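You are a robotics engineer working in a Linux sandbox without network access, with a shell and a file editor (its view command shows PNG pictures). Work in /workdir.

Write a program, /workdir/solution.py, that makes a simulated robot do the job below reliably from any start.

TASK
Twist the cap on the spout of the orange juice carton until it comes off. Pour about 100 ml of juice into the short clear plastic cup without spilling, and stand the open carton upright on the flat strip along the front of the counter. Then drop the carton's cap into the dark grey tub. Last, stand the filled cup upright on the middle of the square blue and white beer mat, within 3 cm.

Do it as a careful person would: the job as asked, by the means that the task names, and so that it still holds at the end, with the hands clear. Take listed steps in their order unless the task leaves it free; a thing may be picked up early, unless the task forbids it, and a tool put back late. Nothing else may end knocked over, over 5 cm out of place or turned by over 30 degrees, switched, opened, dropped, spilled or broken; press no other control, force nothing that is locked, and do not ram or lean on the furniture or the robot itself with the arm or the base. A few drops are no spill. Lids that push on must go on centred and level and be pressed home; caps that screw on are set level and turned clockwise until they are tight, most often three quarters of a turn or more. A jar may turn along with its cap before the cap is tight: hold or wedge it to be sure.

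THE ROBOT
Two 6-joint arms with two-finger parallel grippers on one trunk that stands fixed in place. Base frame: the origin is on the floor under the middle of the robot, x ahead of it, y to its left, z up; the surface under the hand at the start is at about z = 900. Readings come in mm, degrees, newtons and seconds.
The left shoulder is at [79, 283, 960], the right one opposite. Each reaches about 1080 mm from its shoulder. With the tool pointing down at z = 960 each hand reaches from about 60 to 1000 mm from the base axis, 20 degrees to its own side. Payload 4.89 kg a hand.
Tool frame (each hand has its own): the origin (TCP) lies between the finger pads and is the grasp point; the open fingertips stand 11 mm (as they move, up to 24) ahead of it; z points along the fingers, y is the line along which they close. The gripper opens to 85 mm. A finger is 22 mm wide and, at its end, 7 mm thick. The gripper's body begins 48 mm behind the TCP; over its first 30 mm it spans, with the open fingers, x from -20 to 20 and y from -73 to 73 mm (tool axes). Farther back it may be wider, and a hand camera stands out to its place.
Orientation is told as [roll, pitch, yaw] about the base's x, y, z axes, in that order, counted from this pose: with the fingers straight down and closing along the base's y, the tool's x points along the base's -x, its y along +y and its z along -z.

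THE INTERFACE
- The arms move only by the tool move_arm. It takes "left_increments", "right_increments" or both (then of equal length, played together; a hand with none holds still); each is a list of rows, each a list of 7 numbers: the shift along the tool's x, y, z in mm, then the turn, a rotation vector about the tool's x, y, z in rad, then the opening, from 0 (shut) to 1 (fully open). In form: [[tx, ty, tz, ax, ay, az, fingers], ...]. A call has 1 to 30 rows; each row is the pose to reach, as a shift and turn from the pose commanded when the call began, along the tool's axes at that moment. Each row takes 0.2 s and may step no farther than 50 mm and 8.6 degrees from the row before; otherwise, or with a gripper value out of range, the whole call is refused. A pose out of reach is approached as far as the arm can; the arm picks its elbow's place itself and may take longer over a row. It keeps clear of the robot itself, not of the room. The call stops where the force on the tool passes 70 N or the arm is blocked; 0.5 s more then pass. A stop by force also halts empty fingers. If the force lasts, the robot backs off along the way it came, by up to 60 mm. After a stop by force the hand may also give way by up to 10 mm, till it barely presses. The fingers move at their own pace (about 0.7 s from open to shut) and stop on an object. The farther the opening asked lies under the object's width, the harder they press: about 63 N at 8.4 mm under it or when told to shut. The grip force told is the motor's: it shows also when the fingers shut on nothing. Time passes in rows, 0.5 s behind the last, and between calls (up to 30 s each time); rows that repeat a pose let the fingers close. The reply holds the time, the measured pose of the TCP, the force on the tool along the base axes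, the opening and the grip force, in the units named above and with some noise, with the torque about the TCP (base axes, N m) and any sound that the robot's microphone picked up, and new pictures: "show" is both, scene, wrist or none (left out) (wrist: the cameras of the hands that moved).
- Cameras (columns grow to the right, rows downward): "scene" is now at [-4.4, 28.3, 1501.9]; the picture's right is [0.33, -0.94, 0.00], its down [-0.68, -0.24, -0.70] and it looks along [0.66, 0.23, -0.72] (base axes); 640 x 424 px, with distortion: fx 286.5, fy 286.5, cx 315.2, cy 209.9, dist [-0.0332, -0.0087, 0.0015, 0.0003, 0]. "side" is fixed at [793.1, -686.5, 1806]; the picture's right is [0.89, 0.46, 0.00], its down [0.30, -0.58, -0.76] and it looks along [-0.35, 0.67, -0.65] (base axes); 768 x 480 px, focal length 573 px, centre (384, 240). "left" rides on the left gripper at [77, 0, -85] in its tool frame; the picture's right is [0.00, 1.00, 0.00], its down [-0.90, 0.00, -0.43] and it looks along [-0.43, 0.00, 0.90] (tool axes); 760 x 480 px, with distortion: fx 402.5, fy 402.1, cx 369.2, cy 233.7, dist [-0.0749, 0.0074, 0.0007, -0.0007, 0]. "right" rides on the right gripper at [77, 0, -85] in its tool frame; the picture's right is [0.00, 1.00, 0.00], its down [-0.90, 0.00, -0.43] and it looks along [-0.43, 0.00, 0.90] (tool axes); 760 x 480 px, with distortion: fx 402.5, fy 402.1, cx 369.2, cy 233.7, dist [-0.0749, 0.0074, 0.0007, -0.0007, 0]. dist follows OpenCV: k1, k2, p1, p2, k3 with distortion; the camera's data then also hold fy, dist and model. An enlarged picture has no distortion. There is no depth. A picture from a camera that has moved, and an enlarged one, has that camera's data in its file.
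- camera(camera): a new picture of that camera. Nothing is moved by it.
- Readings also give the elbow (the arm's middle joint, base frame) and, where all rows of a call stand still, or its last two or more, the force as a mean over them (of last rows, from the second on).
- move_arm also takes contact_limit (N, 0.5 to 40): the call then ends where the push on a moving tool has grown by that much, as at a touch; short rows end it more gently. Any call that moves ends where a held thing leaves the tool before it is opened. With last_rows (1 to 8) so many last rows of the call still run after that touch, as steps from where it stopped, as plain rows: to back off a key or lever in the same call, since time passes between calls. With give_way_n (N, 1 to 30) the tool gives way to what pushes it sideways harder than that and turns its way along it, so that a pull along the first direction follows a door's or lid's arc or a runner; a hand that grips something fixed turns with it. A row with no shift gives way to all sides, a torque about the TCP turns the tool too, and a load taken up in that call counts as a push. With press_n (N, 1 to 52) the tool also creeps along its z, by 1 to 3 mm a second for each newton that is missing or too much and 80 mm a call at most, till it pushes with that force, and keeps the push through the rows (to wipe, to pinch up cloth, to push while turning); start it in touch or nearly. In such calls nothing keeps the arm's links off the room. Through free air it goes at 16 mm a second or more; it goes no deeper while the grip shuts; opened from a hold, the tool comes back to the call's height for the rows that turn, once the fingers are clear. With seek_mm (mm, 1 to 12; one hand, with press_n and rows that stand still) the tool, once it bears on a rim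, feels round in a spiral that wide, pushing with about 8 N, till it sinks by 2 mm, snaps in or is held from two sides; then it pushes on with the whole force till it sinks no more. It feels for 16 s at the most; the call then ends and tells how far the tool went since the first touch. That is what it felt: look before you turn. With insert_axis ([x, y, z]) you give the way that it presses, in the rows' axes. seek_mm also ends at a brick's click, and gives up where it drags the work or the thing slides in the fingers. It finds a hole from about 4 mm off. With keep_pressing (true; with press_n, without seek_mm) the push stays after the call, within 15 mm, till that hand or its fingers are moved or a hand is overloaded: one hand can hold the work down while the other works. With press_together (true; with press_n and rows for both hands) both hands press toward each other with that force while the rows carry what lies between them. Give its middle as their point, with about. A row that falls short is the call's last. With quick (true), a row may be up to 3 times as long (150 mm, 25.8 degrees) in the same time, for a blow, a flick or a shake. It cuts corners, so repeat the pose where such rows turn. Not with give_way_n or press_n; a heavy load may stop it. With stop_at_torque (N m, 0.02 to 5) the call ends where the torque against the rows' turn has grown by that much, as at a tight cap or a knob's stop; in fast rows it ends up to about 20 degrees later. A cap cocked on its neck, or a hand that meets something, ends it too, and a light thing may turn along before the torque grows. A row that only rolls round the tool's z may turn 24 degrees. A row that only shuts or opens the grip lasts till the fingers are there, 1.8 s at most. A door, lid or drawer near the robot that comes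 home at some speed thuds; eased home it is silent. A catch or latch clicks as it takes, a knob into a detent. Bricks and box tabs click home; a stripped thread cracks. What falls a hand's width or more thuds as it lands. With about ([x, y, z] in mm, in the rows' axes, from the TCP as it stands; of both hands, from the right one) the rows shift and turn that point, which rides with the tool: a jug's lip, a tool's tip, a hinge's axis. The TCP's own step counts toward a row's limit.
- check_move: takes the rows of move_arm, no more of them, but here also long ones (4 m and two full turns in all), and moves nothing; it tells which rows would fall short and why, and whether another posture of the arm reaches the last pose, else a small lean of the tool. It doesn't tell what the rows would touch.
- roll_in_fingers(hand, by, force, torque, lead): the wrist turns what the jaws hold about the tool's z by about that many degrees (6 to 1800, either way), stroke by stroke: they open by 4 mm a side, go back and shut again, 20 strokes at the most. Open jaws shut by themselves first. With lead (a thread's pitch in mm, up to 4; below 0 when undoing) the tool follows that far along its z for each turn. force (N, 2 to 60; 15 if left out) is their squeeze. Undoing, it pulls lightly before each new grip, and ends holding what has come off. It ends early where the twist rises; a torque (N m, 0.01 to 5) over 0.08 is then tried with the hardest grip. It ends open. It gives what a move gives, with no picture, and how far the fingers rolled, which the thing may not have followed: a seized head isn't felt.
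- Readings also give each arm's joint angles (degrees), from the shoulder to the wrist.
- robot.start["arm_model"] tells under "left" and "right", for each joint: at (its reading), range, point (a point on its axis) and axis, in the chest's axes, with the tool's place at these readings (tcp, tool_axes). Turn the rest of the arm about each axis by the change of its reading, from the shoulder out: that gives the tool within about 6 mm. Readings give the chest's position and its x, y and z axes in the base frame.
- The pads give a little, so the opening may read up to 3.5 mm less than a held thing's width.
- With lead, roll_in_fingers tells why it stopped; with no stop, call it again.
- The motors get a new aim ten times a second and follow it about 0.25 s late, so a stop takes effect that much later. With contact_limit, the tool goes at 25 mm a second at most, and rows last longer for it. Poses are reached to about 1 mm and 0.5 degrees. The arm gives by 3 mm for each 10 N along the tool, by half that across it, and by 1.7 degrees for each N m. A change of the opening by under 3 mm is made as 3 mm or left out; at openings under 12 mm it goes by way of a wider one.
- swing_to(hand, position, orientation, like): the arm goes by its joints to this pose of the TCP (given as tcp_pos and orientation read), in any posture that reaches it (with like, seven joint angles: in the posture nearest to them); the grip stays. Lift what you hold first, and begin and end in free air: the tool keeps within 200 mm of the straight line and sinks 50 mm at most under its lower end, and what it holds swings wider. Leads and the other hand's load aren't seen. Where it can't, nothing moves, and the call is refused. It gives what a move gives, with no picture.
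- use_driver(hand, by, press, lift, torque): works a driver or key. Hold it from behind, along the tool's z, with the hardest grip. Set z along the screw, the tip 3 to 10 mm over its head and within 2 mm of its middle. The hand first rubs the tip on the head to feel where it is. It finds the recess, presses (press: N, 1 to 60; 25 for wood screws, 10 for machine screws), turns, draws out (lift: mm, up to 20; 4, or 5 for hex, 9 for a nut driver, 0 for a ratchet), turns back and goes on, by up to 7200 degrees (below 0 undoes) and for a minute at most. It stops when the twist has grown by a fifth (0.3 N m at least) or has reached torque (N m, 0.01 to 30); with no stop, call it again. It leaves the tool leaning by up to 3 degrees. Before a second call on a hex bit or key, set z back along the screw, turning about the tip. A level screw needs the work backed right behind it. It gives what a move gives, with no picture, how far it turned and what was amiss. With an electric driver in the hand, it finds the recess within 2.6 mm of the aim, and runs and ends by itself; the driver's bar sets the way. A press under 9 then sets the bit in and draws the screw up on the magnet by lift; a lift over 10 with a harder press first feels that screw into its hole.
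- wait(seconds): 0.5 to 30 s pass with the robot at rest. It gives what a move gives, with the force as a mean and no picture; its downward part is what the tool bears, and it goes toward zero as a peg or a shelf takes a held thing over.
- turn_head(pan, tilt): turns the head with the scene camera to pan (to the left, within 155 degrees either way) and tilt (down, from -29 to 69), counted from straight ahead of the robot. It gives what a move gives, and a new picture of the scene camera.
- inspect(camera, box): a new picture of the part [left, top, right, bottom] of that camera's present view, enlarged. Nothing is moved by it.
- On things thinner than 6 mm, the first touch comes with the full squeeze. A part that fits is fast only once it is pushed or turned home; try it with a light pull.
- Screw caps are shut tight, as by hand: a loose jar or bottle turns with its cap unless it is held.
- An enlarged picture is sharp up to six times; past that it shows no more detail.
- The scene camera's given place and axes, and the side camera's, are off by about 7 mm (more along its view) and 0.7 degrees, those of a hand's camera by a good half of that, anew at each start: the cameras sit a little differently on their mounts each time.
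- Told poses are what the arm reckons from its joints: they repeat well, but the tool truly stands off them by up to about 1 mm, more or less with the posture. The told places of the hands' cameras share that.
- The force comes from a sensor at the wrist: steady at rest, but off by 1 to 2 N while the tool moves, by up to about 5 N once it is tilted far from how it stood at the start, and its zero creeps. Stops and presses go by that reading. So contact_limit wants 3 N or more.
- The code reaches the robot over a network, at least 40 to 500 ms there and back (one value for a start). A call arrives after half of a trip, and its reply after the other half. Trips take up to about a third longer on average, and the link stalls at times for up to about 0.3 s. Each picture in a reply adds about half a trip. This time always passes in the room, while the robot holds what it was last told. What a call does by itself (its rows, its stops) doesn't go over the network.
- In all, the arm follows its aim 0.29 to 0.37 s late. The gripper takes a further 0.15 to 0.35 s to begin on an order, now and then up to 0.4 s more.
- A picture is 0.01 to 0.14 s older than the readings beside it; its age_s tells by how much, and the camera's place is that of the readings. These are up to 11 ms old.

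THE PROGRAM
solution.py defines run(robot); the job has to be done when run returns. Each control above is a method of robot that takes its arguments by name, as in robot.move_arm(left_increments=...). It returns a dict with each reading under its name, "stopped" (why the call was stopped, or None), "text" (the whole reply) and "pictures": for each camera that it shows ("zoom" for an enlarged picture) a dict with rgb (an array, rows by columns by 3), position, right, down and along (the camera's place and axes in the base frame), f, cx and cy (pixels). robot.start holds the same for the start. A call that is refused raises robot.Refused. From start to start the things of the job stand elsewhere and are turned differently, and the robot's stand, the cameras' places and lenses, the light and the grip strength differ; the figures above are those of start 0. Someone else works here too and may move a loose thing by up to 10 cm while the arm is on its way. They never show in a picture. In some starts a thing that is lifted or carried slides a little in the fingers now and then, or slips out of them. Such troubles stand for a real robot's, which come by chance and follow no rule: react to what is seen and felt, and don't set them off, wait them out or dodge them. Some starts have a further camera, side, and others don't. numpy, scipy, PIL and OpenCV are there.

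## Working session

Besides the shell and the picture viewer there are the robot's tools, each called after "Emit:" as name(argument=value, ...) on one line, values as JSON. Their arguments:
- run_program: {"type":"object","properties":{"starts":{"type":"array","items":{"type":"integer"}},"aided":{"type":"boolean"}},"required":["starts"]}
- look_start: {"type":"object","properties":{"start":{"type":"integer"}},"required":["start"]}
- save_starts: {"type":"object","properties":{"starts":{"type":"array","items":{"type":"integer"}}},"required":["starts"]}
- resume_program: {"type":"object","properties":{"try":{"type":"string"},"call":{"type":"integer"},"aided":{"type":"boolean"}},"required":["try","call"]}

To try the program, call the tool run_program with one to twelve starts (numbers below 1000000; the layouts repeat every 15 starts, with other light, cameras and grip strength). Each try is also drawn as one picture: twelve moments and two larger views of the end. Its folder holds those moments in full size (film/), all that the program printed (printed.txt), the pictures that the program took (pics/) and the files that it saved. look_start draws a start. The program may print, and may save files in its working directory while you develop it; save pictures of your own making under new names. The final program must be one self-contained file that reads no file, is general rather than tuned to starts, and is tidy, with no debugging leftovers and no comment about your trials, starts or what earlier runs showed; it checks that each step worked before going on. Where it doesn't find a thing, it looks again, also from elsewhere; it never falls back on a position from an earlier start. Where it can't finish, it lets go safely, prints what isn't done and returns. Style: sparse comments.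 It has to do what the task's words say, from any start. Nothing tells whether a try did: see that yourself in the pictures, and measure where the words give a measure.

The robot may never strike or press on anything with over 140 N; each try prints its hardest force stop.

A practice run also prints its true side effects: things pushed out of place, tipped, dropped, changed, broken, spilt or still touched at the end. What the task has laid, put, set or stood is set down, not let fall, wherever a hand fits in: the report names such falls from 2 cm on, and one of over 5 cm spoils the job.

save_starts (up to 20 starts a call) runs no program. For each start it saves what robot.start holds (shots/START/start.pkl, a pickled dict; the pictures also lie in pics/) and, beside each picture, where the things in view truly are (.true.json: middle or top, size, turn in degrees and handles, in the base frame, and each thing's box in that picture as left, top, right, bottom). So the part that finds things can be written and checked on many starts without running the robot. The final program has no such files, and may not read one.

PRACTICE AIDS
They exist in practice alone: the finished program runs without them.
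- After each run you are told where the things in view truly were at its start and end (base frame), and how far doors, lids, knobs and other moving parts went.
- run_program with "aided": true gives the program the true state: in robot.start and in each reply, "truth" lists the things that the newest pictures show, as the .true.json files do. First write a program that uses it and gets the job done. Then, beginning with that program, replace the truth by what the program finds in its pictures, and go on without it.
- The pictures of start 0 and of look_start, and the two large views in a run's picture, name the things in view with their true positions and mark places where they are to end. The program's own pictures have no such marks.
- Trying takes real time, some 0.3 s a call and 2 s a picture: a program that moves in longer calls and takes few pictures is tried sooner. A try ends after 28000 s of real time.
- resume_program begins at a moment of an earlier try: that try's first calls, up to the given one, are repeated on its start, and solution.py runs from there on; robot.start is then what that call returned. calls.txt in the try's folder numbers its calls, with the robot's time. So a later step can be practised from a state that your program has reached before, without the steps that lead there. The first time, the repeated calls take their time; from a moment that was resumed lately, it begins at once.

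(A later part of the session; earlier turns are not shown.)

```bash
cd /workdir && ls && wc -l src/*.py && cat mk.sh && cat src/a_head.py src/b_see.py
```

```text
__pycache__
dev
lg.sh
mk.sh
mont.py
pic.py
pics
runs
shots
solution.py
src
start0
summ.py
  131 src/a_head.py
  354 src/b_see.py
  259 src/c_arm.py
  824 src/d_job.py
 1568 total
#!/bin/bash
cd /workdir; cat src/*.py > solution.py; [ "$1" = dev ] && cat dev/hook.py >> solution.py; python3 -m py_compile solution.py; wc -l solution.py
"""Open the juice carton, pour 100 ml into the cup, bin the cap and serve the cup on the beer mat.

Lengths are in mm and angles in degrees, in the base frame unless said otherwise.
"""
import itertools
import math

import cv2
import numpy as np
from scipy import ndimage, optimize, sparse
from scipy.sparse.csgraph import dijkstra
from scipy.spatial.transform import Rotation

COUNTER = 900.0
STRIP_DEPTH = 240.0
CARTON_HALF, CARTON_TOP, SPOUT_TOP, SPOUT_RADIUS = 34.5, 222.5, 233.0, 11.0
CAP_RADIUS, CAP_HEIGHT, CAP_MIDDLE = 13.5, 11.0, 231.0
CUP_HEIGHT, CUP_RIM = 75.0, 40.5
CUP_FLOOR, CUP_FLOOR_RADIUS, CUP_FLARE = 1.0, 27.5, 0.14
TUB_RADIUS, TUB_HEIGHT = 51.0, 75.0
MAT_HALF, MAT_FRAME, MAT_THICK = 47.0, 41.0, 2.0
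WANTED_ML = 100.0

UP = np.array([0.0, 0.0, 1.0])
TOOL_DOWN = np.diag([-1.0, 1.0, -1.0])


class Trouble(Exception):
    """A step that cannot be finished."""


# ---------------------------------------------------------------- geometry

def unit(v):
    v = np.asarray(v, float)
    return v / np.linalg.norm(v, axis=-1, keepdims=True)


def toward(yaw):
    a = np.radians(yaw)
    return np.stack([np.cos(a), np.sin(a), np.zeros_like(a)], -1)


def bearing(v):
    return np.degrees(np.arctan2(v[..., 1], v[..., 0]))


def wrap(angle, period=360.0):
    return (angle + period / 2) % period - period / 2


def over(place, height):
    """The point that high above the counter at a place."""
    return np.asarray(place, float)[..., :2] @ np.eye(2, 3) + (COUNTER + height) * UP


def apart(a, b):
    return np.linalg.norm(np.asarray(a)[..., :2] - np.asarray(b)[..., :2], axis=-1)


def circle(centre, radius, count=48):
    return centre + radius * toward(np.arange(count) * 360.0 / count)


def crossing(first, second, heights):
    """The point on the second line of sight (eye, direction), at one of the heights, that is nearest the first."""
    a, b = (eye + way * ((heights - eye[2]) / way[2])[:, None] for eye, way in (first, second))
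    return b[np.argmin(apart(a, b))]


def turn(axis, angle):
    return cv2.Rodrigues(unit(axis) * math.radians(angle))[0]


def side_axes(yaw, dip=0.0):
    """Tool axes with the fingers along yaw, dipped under the horizon, and the camera on top."""
    y = toward(yaw - 90)
    z = toward(yaw) * math.cos(math.radians(dip)) - UP * math.sin(math.radians(dip))
    return np.stack([np.cross(y, z), y, z], -1)


def down_axes(yaw):
    """Tool axes with the fingers down and the camera looking along yaw."""
    return side_axes(yaw + 180.0, 90.0)


def axes_of(orientation):
    return Rotation.from_euler('xyz', orientation, degrees=True).as_matrix() @ TOOL_DOWN


def orientation_of(axes):
    m = axes @ TOOL_DOWN
    pitch = math.atan2(-m[2, 0], math.hypot(m[0, 0], m[1, 0]))
    roll = math.atan2(m[2, 1], m[2, 2])
    m = m @ turn([1, 0, 0], -math.degrees(roll))
    return [math.degrees(a) for a in (roll, pitch, math.atan2(-m[0, 1], m[1, 1]))]


def grid(low, high, cell, height):
    x, y = np.meshgrid(np.arange(low[0], high[0], cell), np.arange(low[1], high[1], cell), indexing='ij')
    return np.stack([x, y, np.full(x.shape, COUNTER + height)], -1)


def offsets(reach, cell):
    n = int(reach / cell)
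    return np.mgrid[-n:n + 1, -n:n + 1] * float(cell)


def climb(score, start, steps, halvings=4):
    """Pattern search for a maximum; gives its place and value."""
    best, steps = np.array(start, float), np.array(steps, float)
    value = score(best)
    for _ in range(halvings):
        for _ in range(6):
            trials = [best + sign * step for step in np.diag(steps) for sign in (1, -1)]
            values = [score(t) for t in trials]
            if max(values) <= value:
                break
            best, value = trials[int(np.argmax(values))], max(values)
        steps /= 2
    return best, value


def polish(score, start, step):
    """The nearest maximum of a score, by the simplex method."""
    options = {'initial_simplex': start + step * np.eye(len(start) + 1, len(start)), 'xatol': 0.05}
    return optimize.minimize(lambda p: -score(p), start, method='Nelder-Mead', options=options).x


def ramp(x, low, high):
    return np.clip((x - low) / (high - low), 0, 1)


# ---------------------------------------------------------------- seeing

SEARCH_AREA = ((150, -750), (1150, 850))


class View:
    """A picture, white-balanced on the counter, with its camera."""

    def __init__(self, picture, shift=0.0):
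        self.eye = np.array(picture['position'], float) + shift
        self.axes = np.array([picture['right'], picture['down'], picture['along']], float)
        self.focal = np.array([picture['f'], picture.get('fy', picture['f'])], float)
        self.centre = np.array([picture['cx'], picture['cy']], float)
        self.dist = np.array(picture.get('dist', np.zeros(5)), float)
        rgb = cv2.GaussianBlur(np.asarray(picture['rgb'], np.float32), (0, 0), 0.7)
        self.size = np.array(rgb.shape[1::-1])
        some = rgb[::4, ::4].reshape(-1, 3)
        top = some.max(1)
        pale = some[(top - some.min(1) < 0.38 * top) & (top > 50) & (top < 245)]
        if len(pale) > 100:
            rgb = rgb / np.median(pale / pale.mean(1, keepdims=True), 0)
        self.white = float(np.median(pale)) if len(pale) > 100 else 120.0
        self.rgb = rgb
        self.grey = rgb.mean(2)
        self.hue, self.sat, self.val = cv2.split(cv2.cvtColor(rgb, cv2.COLOR_RGB2HSV))

    def _distort(self, n):
        x, y = n[..., 0], n[..., 1]
        k1, k2, p1, p2, k3 = self.dist
        r2 = np.minimum(x * x + y * y, 2.5)
        s = 1 + r2 * (k1 + r2 * (k2 + r2 * k3))
        return np.stack([x * s + 2 * p1 * x * y + p2 * (r2 + 2 * x * x),
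                         y * s + p1 * (r2 + 2 * y * y) + 2 * p2 * x * y], -1)

    def pixel(self, points):
        q = (np.asarray(points, float) - self.eye) @ self.axes.T
        n = np.clip(q[..., :2] / np.maximum(q[..., 2:], 1e-3), -8, 8)
        return self._distort(n) * self.focal + self.centre

    def ray(self, pixels):
        want = (np.asarray(pixels, float) - self.centre) / self.focal
        n = want.copy()
        for _ in range(8):
            n += want - self._distort(n)
        return unit(np.concatenate([n, np.ones_like(n[..., :1])], -1) @ self.axes)

    def at_height(self, pixels, height):
        d = self.ray(pixels)
        return self.eye + d * (COUNTER + height - self.eye[2]) / np.minimum(d[..., 2:], -1e-3)

    def scale(self, point):
        """Pixels per mm at a point."""
        return self.focal[0] / max((point - self.eye) @ self.axes[2], 1.0)

    def shows(self, points, margin=2):
        uv = self.pixel(points)
        return np.all((uv > margin) & (uv < self.size - 1 - margin), -1)

    def sample(self, image, points, outside=0.0):
        uv = self.pixel(points)
        return ndimage.map_coordinates(image, [uv[..., 1], uv[..., 0]], order=1, cval=outside, output=np.float32)

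    def warm(self, low, high):
        """How surely each pixel has a strong colour within a range of hues."""
        return (ramp(self.hue, low - 3, low + 3) * ramp(self.hue, high + 3, high - 3)
                * ramp(self.sat, 0.25, 0.55) * ramp(self.val, 15, 30))


def filtered(image, mask):
    """The mean of an image under a mask, at every place."""
    return cv2.filter2D(image, -1, (mask / mask.sum()).astype(np.float32), borderType=cv2.BORDER_CONSTANT)


def peak(score, points):
    i = np.unravel_index(np.argmax(score), score.shape)
    return points[i].copy(), float(score[i])


def peaks(score, points, count, least):
    """The highest places of a score that lie well apart."""
    for _ in range(count):
        place, value = peak(score, points)
        if value < least:
            return
        yield place, value
        score = np.where(apart(points, place) < 50, -1, score)


def around(place, reach):
    return np.asarray(place)[:2] - reach, np.asarray(place)[:2] + reach


def blobs(mask, least):
    """Outlines of a mask's patches, the largest first."""
    found, _ = cv2.findContours(mask.astype(np.uint8), cv2.RETR_EXTERNAL, cv2.CHAIN_APPROX_NONE)
    found = sorted((c for c in found if cv2.contourArea(c) >= least), key=cv2.contourArea, reverse=True)
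    return [c[:, 0].astype(np.float32) for c in found]


def find_caps(view, height):
    """Middles of the yellow patches that fit a level cap at that height, the best fit first."""
    ways = toward(np.arange(0, 360, 15.0))[:, :2].T
    half = CAP_HEIGHT / 2
    shape = np.vstack([circle(-half * UP, CAP_RADIUS), circle((half - 2) * UP, CAP_RADIUS),
                       circle(half * UP, CAP_RADIUS - 2)])
    mask = ndimage.binary_opening(view.warm(37, 62) > 0.5, np.ones((3, 3)))
    found = []
    for outline in blobs(mask, 20)[:12]:
        guess = view.at_height(outline.mean(0), height)
        scale = view.scale(guess)
        if not 0.4 < cv2.contourArea(outline) / (math.pi * (CAP_RADIUS * scale) ** 2) < 2.2:
            continue
        extent = (outline @ ways).max(0) + 0.5

        def misfit(xy):
            return ((view.pixel(over(xy, height) + shape) @ ways).max(0) - extent) / scale

        fit = optimize.least_squares(misfit, guess[:2], loss='soft_l1', diff_step=1e-4)
        error = np.abs(fit.fun).mean()
        if error < 2.5:
            found.append((error, over(fit.x, height)))
    return [place for _, place in sorted(found, key=lambda f: f[0])]


def find_carton(view, area=SEARCH_AREA):
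    """The middle and the yaw of the standing carton's square orange top."""
    cell = 2.0
    orange = view.warm(8, 36)
    along = np.linspace(-CARTON_HALF + 3, CARTON_HALF - 3, 16)[:, None, None]

    def outline_score(p):
        out, side = toward(p[2] + np.arange(4) * 90.0), toward(p[2] + 90 + np.arange(4) * 90.0)
        edge = over(p, CARTON_TOP) + out * CARTON_HALF + side * along
        inner, outer = (view.sample(orange, [edge + out * d * k for k in (1, 2, 3)]) for d in (-1.2, 1.2))
        return float((inner - outer).mean())

    points = grid(*area, cell, CARTON_TOP)
    flat = view.sample(view.warm(8, 62), points)
    radius = np.hypot(*offsets(62, cell))
    scores = filtered(flat, radius < CARTON_HALF + 3) - 1.5 * filtered(flat, abs(radius - 56) < 5)
    for guess, _ in peaks(scores, points, 3, 0.45):
        start = max(itertools.product(guess[0] + np.arange(-6, 7, 3), guess[1] + np.arange(-6, 7, 3),
                                      np.arange(0, 90, 6)), key=outline_score)
        fit, score = climb(outline_score, start, [2, 2, 3])
        if score > 0.4:
            return over(fit, CARTON_TOP), fit[2] % 90
    return None


def find_mat(view, area=SEARCH_AREA):
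    """The middle of the mat, by its thin blue frame."""
    cell = 2.0
    points = grid(*area, cell, MAT_THICK)
    red, _, blue = cv2.split(view.rgb)
    blueness = view.sample(ramp((blue - red) / (blue + red + 20), 0.02, 0.13), points)
    x, y = offsets(75, cell)
    best, score = None, 0.35
    for c, s, _ in toward(np.arange(0, 90, 4.0)):
        off = np.maximum(abs(c * x + s * y), abs(c * y - s * x)) - MAT_FRAME
        beside = np.maximum(filtered(blueness, abs(off - 10) < 3), filtered(blueness, abs(off + 10) < 3))
        place, value = peak(filtered(blueness, abs(off) < 2.5) - 1.5 * beside, points)
        if value > score:
            best, score = place, value
    return best


def find_tub(view, area=SEARCH_AREA, half=None):
    """The middle of the tub's dark mouth, by the half of its rim that lies that way (else the far half)."""
    cell = 2.0
    points = grid(*area, cell, TUB_HEIGHT)
    dark = view.sample(ramp(view.val / view.white, 0.55, 0.3), points, outside=0.5)
    x, y = offsets(75, cell)
    radius, angle = np.hypot(x, y), np.degrees(np.arctan2(y, x))
    away = unit((points - view.eye if half is None else half)[..., :2] + 1e-6)
    total, weights = 0.0, 0.0
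    for a in np.arange(0, 360, 30.0):
        sector = abs(wrap(angle - a)) < 15
        step = (filtered(dark, sector & (abs(radius - TUB_RADIUS + 5) < 4))
                - filtered(dark, sector & (abs(radius - TUB_RADIUS - 5) < 4)))
        weight = ramp(away @ toward(a)[:2], -0.5, 0.0)
        total, weights = total + weight * step, weights + weight
    place, score = peak(total / weights * filtered(dark, radius < TUB_RADIUS - 5), points)
    return place if score > 0.55 else None


def find_front(view):
    """A point on the counter's front edge, and the level direction from it into the counter."""
    depth, width = np.meshgrid(np.arange(120, 480, 2.0), np.arange(-400, 500, 10.0), indexing='ij')
    light = np.log(view.grey + 10)
    best, score = None, 0.35
    for yaw in np.arange(-12, 12.1, 1.0):
        points = COUNTER * UP + depth[..., None] * toward(yaw) + width[..., None] * toward(yaw + 90)
        seen = view.sample(light, points, outside=np.nan)
        rise = seen[6:] - seen[:-6]
        rise = np.nansum(rise, 1) / np.maximum(np.isfinite(rise).sum(1), 40)
        if rise.max() > score:
            best, score = (over(depth[np.argmax(rise) + 8, 0] * toward(yaw), 0), toward(yaw)), rise.max()
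    return best


def plain_ground(view, points):
    """Where the counter shows bare and even; points is a level grid of 4 mm cells."""
    light = view.sample(np.log(view.grey + 10), points)
    slope = ndimage.gaussian_gradient_magnitude(light, 1.0)
    return ((slope < 0.035) & (view.sample(view.sat, points) < 0.25)
            & (view.sample(view.val, points) > 0.35 * view.white))


def mount_error(view, tcp, axes, gap):
    """How far a hand's camera sits off its told place (tool axes), from the fingertips' outline."""
    light = np.minimum(view.grey / view.white, 1.2)
    edges, outward = [], []
    for side in (1, -1):
        pad, back = side * gap / 2, side * (gap / 2 + 7)
        corners = np.array([[10.5, back, 1], [10.5, back, 9.5], [10.5, pad, 9.5], [-11, pad, 9.5], [-11, pad, -15]])
        for a, b in zip(corners, corners[1:]):
            edge = tcp + (a + (b - a) * np.linspace(0.2, 0.8, 8)[:, None]) @ axes.T
            du, dv = unit(view.pixel(edge[-1]) - view.pixel(edge[0]))
            edges.append(edge)
            outward.append(side * (du * view.axes[1] - dv * view.axes[0]) / view.scale(edge[0]))
    edges, outward = np.array(edges), np.array(outward)[:, None]

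    def score(error, widths=(1, 2, 3)):
        at = edges - axes @ error
        step = [view.sample(light, at + outward * w) - view.sample(light, at - outward * w) for w in widths]
        return float(np.mean(step))

    start = max((np.array([x, y, 0.0]) for x in range(-12, 13, 2) for y in range(-10, 11, 2)),
                key=lambda e: score(e, (3, 6, 9)))
    error = polish(score, polish(lambda e: score(e, (3, 6, 9)), start, 2.0), 1.0)
    return error if score(error) > 0.15 and np.linalg.norm(error) < 25 else np.zeros(3)


def rim_scores(view, points):
    """How much of a lone thin ring of the cup's size lies round each point of a level 1 mm grid."""
    seen = view.shows(points)
    if not seen.any():
        return np.zeros(seen.shape)
    light = np.log(view.grey + 10)
    shrink = view.scale(points[seen].mean(0))
    if shrink > 1.5:
        light = cv2.GaussianBlur(light, (0, 0), 0.35 * shrink)
    flat = view.sample(light, points, outside=float(np.median(light[::4, ::4])))
    lines = flat - cv2.GaussianBlur(ndimage.median_filter(flat, 7), (0, 0), 0.5)
    gx, gy = ndimage.sobel(lines, 0) / 8, ndimage.sobel(lines, 1) / 8
    xx, yy, xy = (cv2.GaussianBlur(a, (0, 0), 1.2) for a in (gx * gx, gy * gy, gx * gy))
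    energy = xx + yy + 4 * np.median((xx + yy)[seen]) + 1e-5
    x, y = offsets(CUP_RIM + 11, 1)
    twice = 2 * np.arctan2(y, x)

    def along(radius):
        ring = np.exp(-0.5 * (np.hypot(x, y) - radius) ** 2)
        return sum(cv2.filter2D(part / energy, -1, ring * wave / ring.sum(), borderType=cv2.BORDER_CONSTANT)
                   for part, wave in ((xx - yy, np.cos(twice)), (2 * xy, np.sin(twice))))

    return along(CUP_RIM) - 0.6 * np.maximum(along(CUP_RIM + 8), 0)


def find_cups(view, place, reach, least=0.35):
    """Places near a given one that may be the middle of the cup's rim, with their scores, the best first."""
    points = grid(*around(place, reach + CUP_RIM + 10), 1.0, CUP_HEIGHT)
    near = np.abs(points - over(place, CUP_HEIGHT)).max(-1) < reach
    return list(peaks(rim_scores(view, points) * near, points, 3, least))


def fit_rim(views, place, reach, lowest=-12.0, highest=7.0):
    """The middle of the cup's rim, where close views agree on it; the cup's foot is between those heights."""
    found = []
    for height in CUP_HEIGHT + np.arange(lowest, highest, 1.5):
        points = grid(*around(place, reach + CUP_RIM + 10), 1.0, height)
        scores = np.array([rim_scores(view, points) for view in views])
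        found.append(peak((scores.mean(0) + scores.min(0)) / 2, points))
    places, scores = zip(*found)
    if max(scores) < 0.28:
        return None
    best = places[np.argmax(scores)]
    return np.average(places, 0, np.maximum(np.array(scores) - 0.85 * max(scores), 0) * (apart(places, best) < 12))


def juice_depth(view, cup):
    """How high the juice stands on the cup's far wall; below 0 while it doesn't cover the floor."""
    juice = view.warm(12, 55)
    depths = np.arange(-25, CUP_HEIGHT - 10, 0.25)[:, None, None]
    outward = toward(bearing(cup - view.eye) + np.arange(-25, 41, 5.0))
    wall = over(cup, CUP_FLOOR) + depths * UP + (CUP_FLOOR_RADIUS + CUP_FLARE * depths) * outward
    filled = np.cumsum(view.sample(juice, wall) - 0.5, 0)
    return float(np.median(depths.ravel()[np.argmax(filled, 0)]))


def juice_ml(depth):
    depth = max(depth, 0.0)
    low, high = CUP_FLOOR_RADIUS, CUP_FLOOR_RADIUS + CUP_FLARE * depth
    return math.pi * depth * (low * low + low * high + high * high) / 3000


class Seat:
    """How the carton sits in the fingers, followed by the print on the face that the hand's camera sees.

    Its state is the shift along the tool's x and z and the turn about its y since it was gripped.
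    """

    def __init__(self, view, tcp, axes):
        self.state = np.zeros(3)
        eye, rays, marks = self._marks(view, tcp, axes)
        points = self._on_face(self.state, eye, rays)
        keep = (abs(points[:, 1]) < CARTON_HALF - 4) & (points[:, 0] > 12)
        self.points, self.marks = points[keep], marks[keep]
        if keep.sum() < 10:
            raise Trouble("the carton's print is not to be seen")

    @staticmethod
    def _marks(view, tcp, axes):
        light = np.log(view.grey + 15)
        detail = 128 + 250 * (cv2.GaussianBlur(light, (0, 0), 1.0) - cv2.blur(light, (90, 90)))
        keys, marks = cv2.SIFT_create(1500).detectAndCompute(np.clip(detail, 0, 255).astype(np.uint8), None)
        if not keys:
            raise Trouble("the hand's camera shows nothing")
        return (view.eye - tcp) @ axes, view.ray([key.pt for key in keys]) @ axes, marks

    @staticmethod
    def _on_face(state, eye, rays):
        pivot = turn([0, 1, 0], state[2])
        eye, rays = (eye - [state[0], 0, state[1]]) @ pivot, rays @ pivot
        return (eye + rays * (-CARTON_HALF - eye[2]) / np.maximum(rays[:, 2:], 0.05))[:, :2]

    def place(self, points):
        """Where points of the carton, as gripped, now lie in the tool's frame."""
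        x, z, pivot = self.state
        return np.asarray(points, float) @ turn([0, 1, 0], pivot).T + [x, 0, z]

    def update(self, view, tcp, axes):
        """Tells whether the print was found."""
        def score(fit, width=1.0):
            *state, aside, roll = fit
            points = self._on_face(state, eye, rays[seen]) @ turn(UP, roll)[:2, :2] + [0, aside]
            misfit = np.linalg.norm(points - self.points[known], axis=1)
            return np.exp(-0.5 * (misfit / width) ** 2 - (state[1] / 40) ** 2 - (aside / 15) ** 2 - (roll / 15) ** 2).sum()

        def refine(fit):
            return polish(score, climb(lambda f: score(f, 3.0), fit, [2, 2, 1, 1, 1], 2)[0], 1.0)

        eye, rays, marks = self._marks(view, tcp, axes)
        pairs = cv2.BFMatcher(crossCheck=True).match(self.marks, marks)
        known, seen = np.array([(pair.queryIdx, pair.trainIdx) for pair in pairs]).T
        fit = refine([*self.state, 0, 0])
        if score(fit) < 0.3 * len(pairs):
            starts = itertools.product(range(-44, 13, 4), range(-6, 19, 6), range(-28, 27, 2), [0], [0])
            fit = max(fit, *map(refine, sorted(starts, key=lambda f: score(f, 3.0))[-4:]), key=score)
        if score(fit) < 5:
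            return False
        self.state = fit[:3]
        return True
```

```bash
cd /workdir && cat src/c_arm.py
```

```text
# ---------------------------------------------------------------- arms

ROW_TIME, MAX_ROWS, FULL_GAP = 0.2, 30, 85.0
SIDE, DOWN = -1, 1
TRAVEL_HEIGHT = 330.0
SHOULDER_RADIUS = 75.0
MAST = [0.0, 0.0, 700.0, 45.0]
LINK_BALLS, LINK_RADII = (8, 3, 8, 3, 3), (50, 66, 44, 50, 52)
HAND_BALLS = np.array([[0, 47, 0, 13], [0, -47, 0, 13], [0, 56, -32, 17], [0, -56, -32, 17], [0, 52, -65, 21],
                       [0, -52, -65, 21], [0, 0, -72, 25], [0, 0, -110, 39], [0, 0, -150, 41], [0, 0, -195, 42],
                       [0, 0, -250, 48], [84, 0, -100, 28]], float)


def between(start, end, shares):
    """Poses at these shares of the straight way between two poses."""
    spin = Rotation.from_matrix(start[1].T @ end[1]).as_rotvec()
    return [(start[0] + (end[0] - start[0]) * s, start[1] @ cv2.Rodrigues(spin * s)[0]) for s in shares]


def trace(poses, step=30.0):
    """The TCPs and the tool axes about every step along the way through poses."""
    way = [poses[0]]
    for a, b in zip(poses, poses[1:]):
        count = 1 + int(max(np.linalg.norm(a[0] - b[0]), 150 * np.abs(a[1] - b[1]).max()) / step)
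        way += between(a, b, np.arange(1, count + 1) / count)
    return tuple(np.array(part) for part in zip(*way))


def room(balls, posts):
    """The least gap between balls (x, y, z, radius) and posts on the counter (x, y, height, radius)."""
    least = np.full(balls.shape[:-2], 1000.0)
    x, y, z, size = np.moveaxis(balls, -1, 0)
    for px, py, height, radius in posts:
        level = np.maximum(np.sqrt((x - px) ** 2 + (y - py) ** 2) - radius, 0)
        above = np.maximum(z - COUNTER - height, 0)
        least = np.minimum(least, (np.sqrt(level ** 2 + above ** 2) - size).min(-1))
    return least


def arms_gap(first, second):
    """The least gap between the balls of two arms, less the margin that the robot keeps round its links."""
    a, b = first[..., :3], second[..., :3]
    squares = (a * a).sum(-1)[..., None] + (b * b).sum(-1)[..., None, :] - 2 * a @ np.swapaxes(b, -1, -2)
    a, b = (balls[..., 3] + 20 * (balls[..., 3] > 35) for balls in (first, second))
    return (np.sqrt(np.abs(squares)) - a[..., None] - b[..., None, :]).min((-1, -2))


def danger(gap):
    """What it costs to pass with that gap."""
    return 6 * ramp(gap, 45, 15) + 300 * ramp(gap, 15, 0)


def hidden(eye, points, balls):
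    """Which points the balls hide from an eye."""
    rays = np.asarray(points) - eye
    length = np.linalg.norm(rays, axis=-1, keepdims=True)
    centres = balls[:, :3] - eye
    along = (rays / length) @ centres.T
    return np.any(((centres ** 2).sum(1) - along ** 2 < (balls[:, 3] + 8) ** 2) & (along > 0) & (along < length), -1)


class Arm:
    def __init__(self, job, hand):
        self.job, self.hand = job, hand
        self.opening, self.held = 1.0, None
        self.outward = 1 if hand == 'left' else -1
        start = job.readings
        model = start['arm_model'][hand]
        joints = np.array(model['point'])
        self.base = np.array(start['chest position']) + joints[0]
        across = unit(joints[1] - joints[0])
        self.offsets = (joints - joints[0]) @ across
        in_plane = joints - np.outer(self.offsets, across)
        self.upper, self.fore = np.linalg.norm(in_plane[[3, 4]] - in_plane[[1, 3]], axis=1)
        *knuckle, self.tool = np.array(model['tool_axes']) @ (np.array(model['tcp']) - joints[5])
        self.knuckle = math.hypot(*knuckle)
        self.mount = np.zeros(3)

    def read(self, name):
        return np.array(self.job.readings[f'{self.hand}_{name}'], float)

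    @property
    def pose(self):
        return self.read('tcp_pos'), axes_of(self.read('orientation'))

    @property
    def other(self):
        return self.job.right if self.hand == 'left' else self.job.left

    @property
    def heading(self):
        return bearing(self.pose[1][:, 2])

    @property
    def posture(self):
        return DOWN if self.read('joint angles')[5] > 0 else SIDE

    def model(self, pose, posture=None):
        """Balls that fill the arm at a pose (or at many), and whether that is well within its reach."""
        tcp, axes = pose
        wrist = tcp - self.tool * axes[..., 2]
        span = np.maximum(apart(wrist, self.base), self.offsets[5])
        yaw = bearing(wrist - self.base) + self.outward * np.degrees(np.arcsin(self.offsets[5] / span))
        ahead, right = toward(yaw), toward(yaw - 90)
        inward = right * self.outward
        link = -(posture or self.posture) * np.cross(right, axes[..., 2])
        knuckle = wrist + self.knuckle * unit(link + 1e-9)

        def lean(v):
            return np.arctan2((v * ahead).sum(-1), v[..., 2])

        out, up = ((knuckle - self.base) * ahead).sum(-1), knuckle[..., 2] - self.base[2]
        reach = np.hypot(out, up)
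        slant = lean(knuckle - self.base) - np.arccos(
            np.clip((self.upper ** 2 + reach ** 2 - self.fore ** 2) / (2 * self.upper * reach), -1, 1))
        elbow = self.base + self.upper * (ahead * np.sin(slant)[..., None] + UP * np.cos(slant)[..., None])
        bend = np.degrees(lean(knuckle - elbow) - lean(link)) - 90
        within = ((260 < reach) & (reach < self.upper + self.fore - 6) & (out > 175) & (-60 < bend) & (bend < 265)
                  & (np.linalg.norm(link, axis=-1) > 0.3))
        chain = [self.base + self.offsets[1] * inward, elbow + self.offsets[1] * inward, elbow,
                 knuckle - self.offsets[5] * inward, knuckle, wrist]
        centres = np.concatenate([*(np.linspace(a, b, n, axis=-2) for a, b, n in zip(chain, chain[1:], LINK_BALLS)),
                                  tcp[..., None, :] + HAND_BALLS[:, :3] @ np.swapaxes(axes, -1, -2)], -2)
        radii = np.r_[np.repeat(LINK_RADII, LINK_BALLS), HAND_BALLS[:, 3]]
        return centres @ np.eye(3, 4) + np.outer(radii, [0, 0, 0, 1]), within

    @property
    def balls(self):
        return self.model(self.pose)[0]

    def _rows(self, start, poses):
        back = start[1].T
        return {f'{self.hand}_increments': [
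            [*map(float, back @ (tcp - start[0])), *map(float, Rotation.from_matrix(back @ axes).as_rotvec()),
             self.opening] for tcp, axes in poses]}

    def reaches(self, poses):
        return 'fall short' not in self.job.robot.check_move(**self._rows(self.pose, poses))['text']

    def go(self, *poses, speed=200.0, spin=38.0, start=None, show=None, touch=None):
        """Move straight through the poses (mm/s, degrees/s). Tells whether a touch of that many N ended it."""
        start = last = start or self.pose
        way = []
        for pose in poses:
            angle = np.degrees(Rotation.from_matrix(last[1].T @ pose[1]).magnitude())
            count = max(1, math.ceil(max(np.linalg.norm(pose[0] - last[0]) / speed, angle / spin) / ROW_TIME))
            shares = np.arange(1, count + 1) / count
            if self.held and count > 2:
                shares = np.r_[0.3 / count, shares[:-1], 1 - 0.3 / count, 1]
            way += between(last, pose, shares)
            last = pose
        while way:
            part, way = way[:MAX_ROWS], way[MAX_ROWS:]
            options = {'contact_limit': touch} if touch else {}
            if show and not way:
                options['show'] = show
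            reply = self.job.call('move_arm', **self._rows(start, part), **options)
            self.check_hold()
            if touch and reply['stopped']:
                return True
            start = part[-1]
            if np.linalg.norm(self.pose[0] - start[0]) > 12:
                self.job.margin += 10
                raise Trouble(f'the {self.hand} arm fell short ({reply["stopped"]})')
        return False

    def shift(self, by, **options):
        tcp, axes = self.pose
        return self.go((tcp + by, axes), **options)

    def swing(self, pose, posture):
        like = [0, 10, 0, 85, 0, -90, 0] if posture == SIDE else [0, 0, 0, 80, 70, 90, 0]
        like[0] = -self.outward * bearing(pose[0] - self.base) - 15
        self.job.call('swing_to', hand=self.hand, position=[float(v) for v in pose[0]],
                      orientation=orientation_of(pose[1]), like=like)
        self.check_hold()
        if self.posture != posture or np.linalg.norm(self.pose[0] - pose[0]) > 15:
            raise Trouble(f'the {self.hand} arm did not swing round')

    def fingers(self, gap):
        self.opening = float(np.clip(gap / FULL_GAP, 0, 1))
        self.job.call('move_arm', **{f'{self.hand}_increments': [[0.0] * 6 + [self.opening]] * 3})

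    def grip(self, thing, width, squeeze):
        """Close on a thing to that many mm under its width."""
        self.fingers(width - squeeze)
        if abs(self.read('finger_gap') + 1.5 - width) > 6 or self.read('gripper_force') < 3:
            raise Trouble(f'the fingers missed the {thing}')
        self.held = thing

    def release(self, gap=FULL_GAP):
        self.held = None
        self.fingers(gap)

    def check_hold(self):
        """Close a slack grip again, as the thing may still be between the fingers."""
        if self.held and self.read('gripper_force') < 1.5:
            self.fingers(self.opening * FULL_GAP)
            if self.read('gripper_force') < 1.5:
                thing, self.held = self.held, None
                raise Trouble(f'the {thing} slipped out of the fingers')

    def view(self):
        """The picture of the hand's camera at the present pose."""
        return View(self.job.picture(self.hand), self.pose[1] @ self.mount)

    def calibrate(self):
        self.mount = mount_error(View(self.job.picture(self.hand)), *self.pose, float(self.read('finger_gap')))


class Routes:
    """The safest ways on which an arm carries a thing low over the counter, to every place and heading."""

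    def __init__(self, job, arm, pose_at, start, radius, height):
        self.start = np.r_[start[:2], arm.heading]
        ground = grid((200, -760), (1120, 700), 20.0, 0.0)
        swerves = np.arange(-50, 51, 10.0)
        self.places = np.repeat(ground.reshape(-1, 3), len(swerves), 0)
        self.swerves = np.resize(swerves, len(self.places))
        self.yaws = bearing(self.places - arm.base) + self.swerves

        posts, other = job.posts([arm.held]), arm.other.balls
        solid = np.vstack([posts, other[other[:, 2] - other[:, 3] < COUNTER + height + 40]])
        gap = (apart(ground[:, :, None], solid) - solid[:, 3]).min(-1) - radius
        risk = danger(gap) + danger(job.depth(ground)) + 3 * ramp(job.free_round(ground), radius, radius - 20)
        self.risk = np.repeat(risk.ravel(), len(swerves)) + danger(job.gaps(arm, pose_at(self.places, self.yaws), posts))

        nodes = np.arange(len(self.places)).reshape(*ground.shape[:2], -1)
        links = []
        for step in list(itertools.product((1, 0, -1), repeat=3))[:13]:
            a, b = (nodes[tuple(slice(max(sign * s, 0), min(sign * s, 0) or None) for s in step)].ravel()
                    for sign in (1, -1))
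            links.append((np.linalg.norm(np.multiply(step, (20, 20, 30))) * (1 + (self.risk[a] + self.risk[b]) / 2), a, b))
        cost, a, b = (np.concatenate(part) for part in zip(*links))
        first = np.argmin(np.hypot(apart(self.places, start), 2 * wrap(self.yaws - arm.heading)))
        graph = sparse.csr_matrix((cost, (a, b)), shape=(nodes.size,) * 2)
        self.costs, self.before = dijkstra(graph, directed=False, indices=first, return_predecessors=True)

    def best(self, cost, more=None):
        """The way to the cheapest end, by a cost for each place and a further one for places and headings."""
        total = cost + 0.1 * self.costs + 10 * self.risk + abs(self.swerves)
        ends = np.argsort(total)[:3000]
        node = ends[np.argmin(total[ends] + (more(self.places[ends], self.yaws[ends]) if more else 0))]
        way = [np.r_[self.places[node, :2], self.yaws[node]]]
        while self.before[node] >= 0:
            node = self.before[node]
            way.append(np.r_[self.places[node, :2], self.yaws[node]])
        way = np.array([self.start, *way[-2:0:-1], way[0]])
        way[1:-1] = ndimage.gaussian_filter1d(way, 1.0, 0, mode='nearest')[1:-1]
        return way


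def strides(way):
    """Places and headings along a way (x, y, yaw), a row of careful carrying apart."""
    run = np.r_[0, np.cumsum(np.linalg.norm(np.diff(way, axis=0) * (1, 1, 4), axis=1) + 1e-6)]
    marks = np.linspace(0, run[-1], 2 + int(run[-1] / 18))
    return [(over((x, y), 0), yaw) for x, y, yaw in zip(*(np.interp(marks, run, part) for part in way.T))]
```

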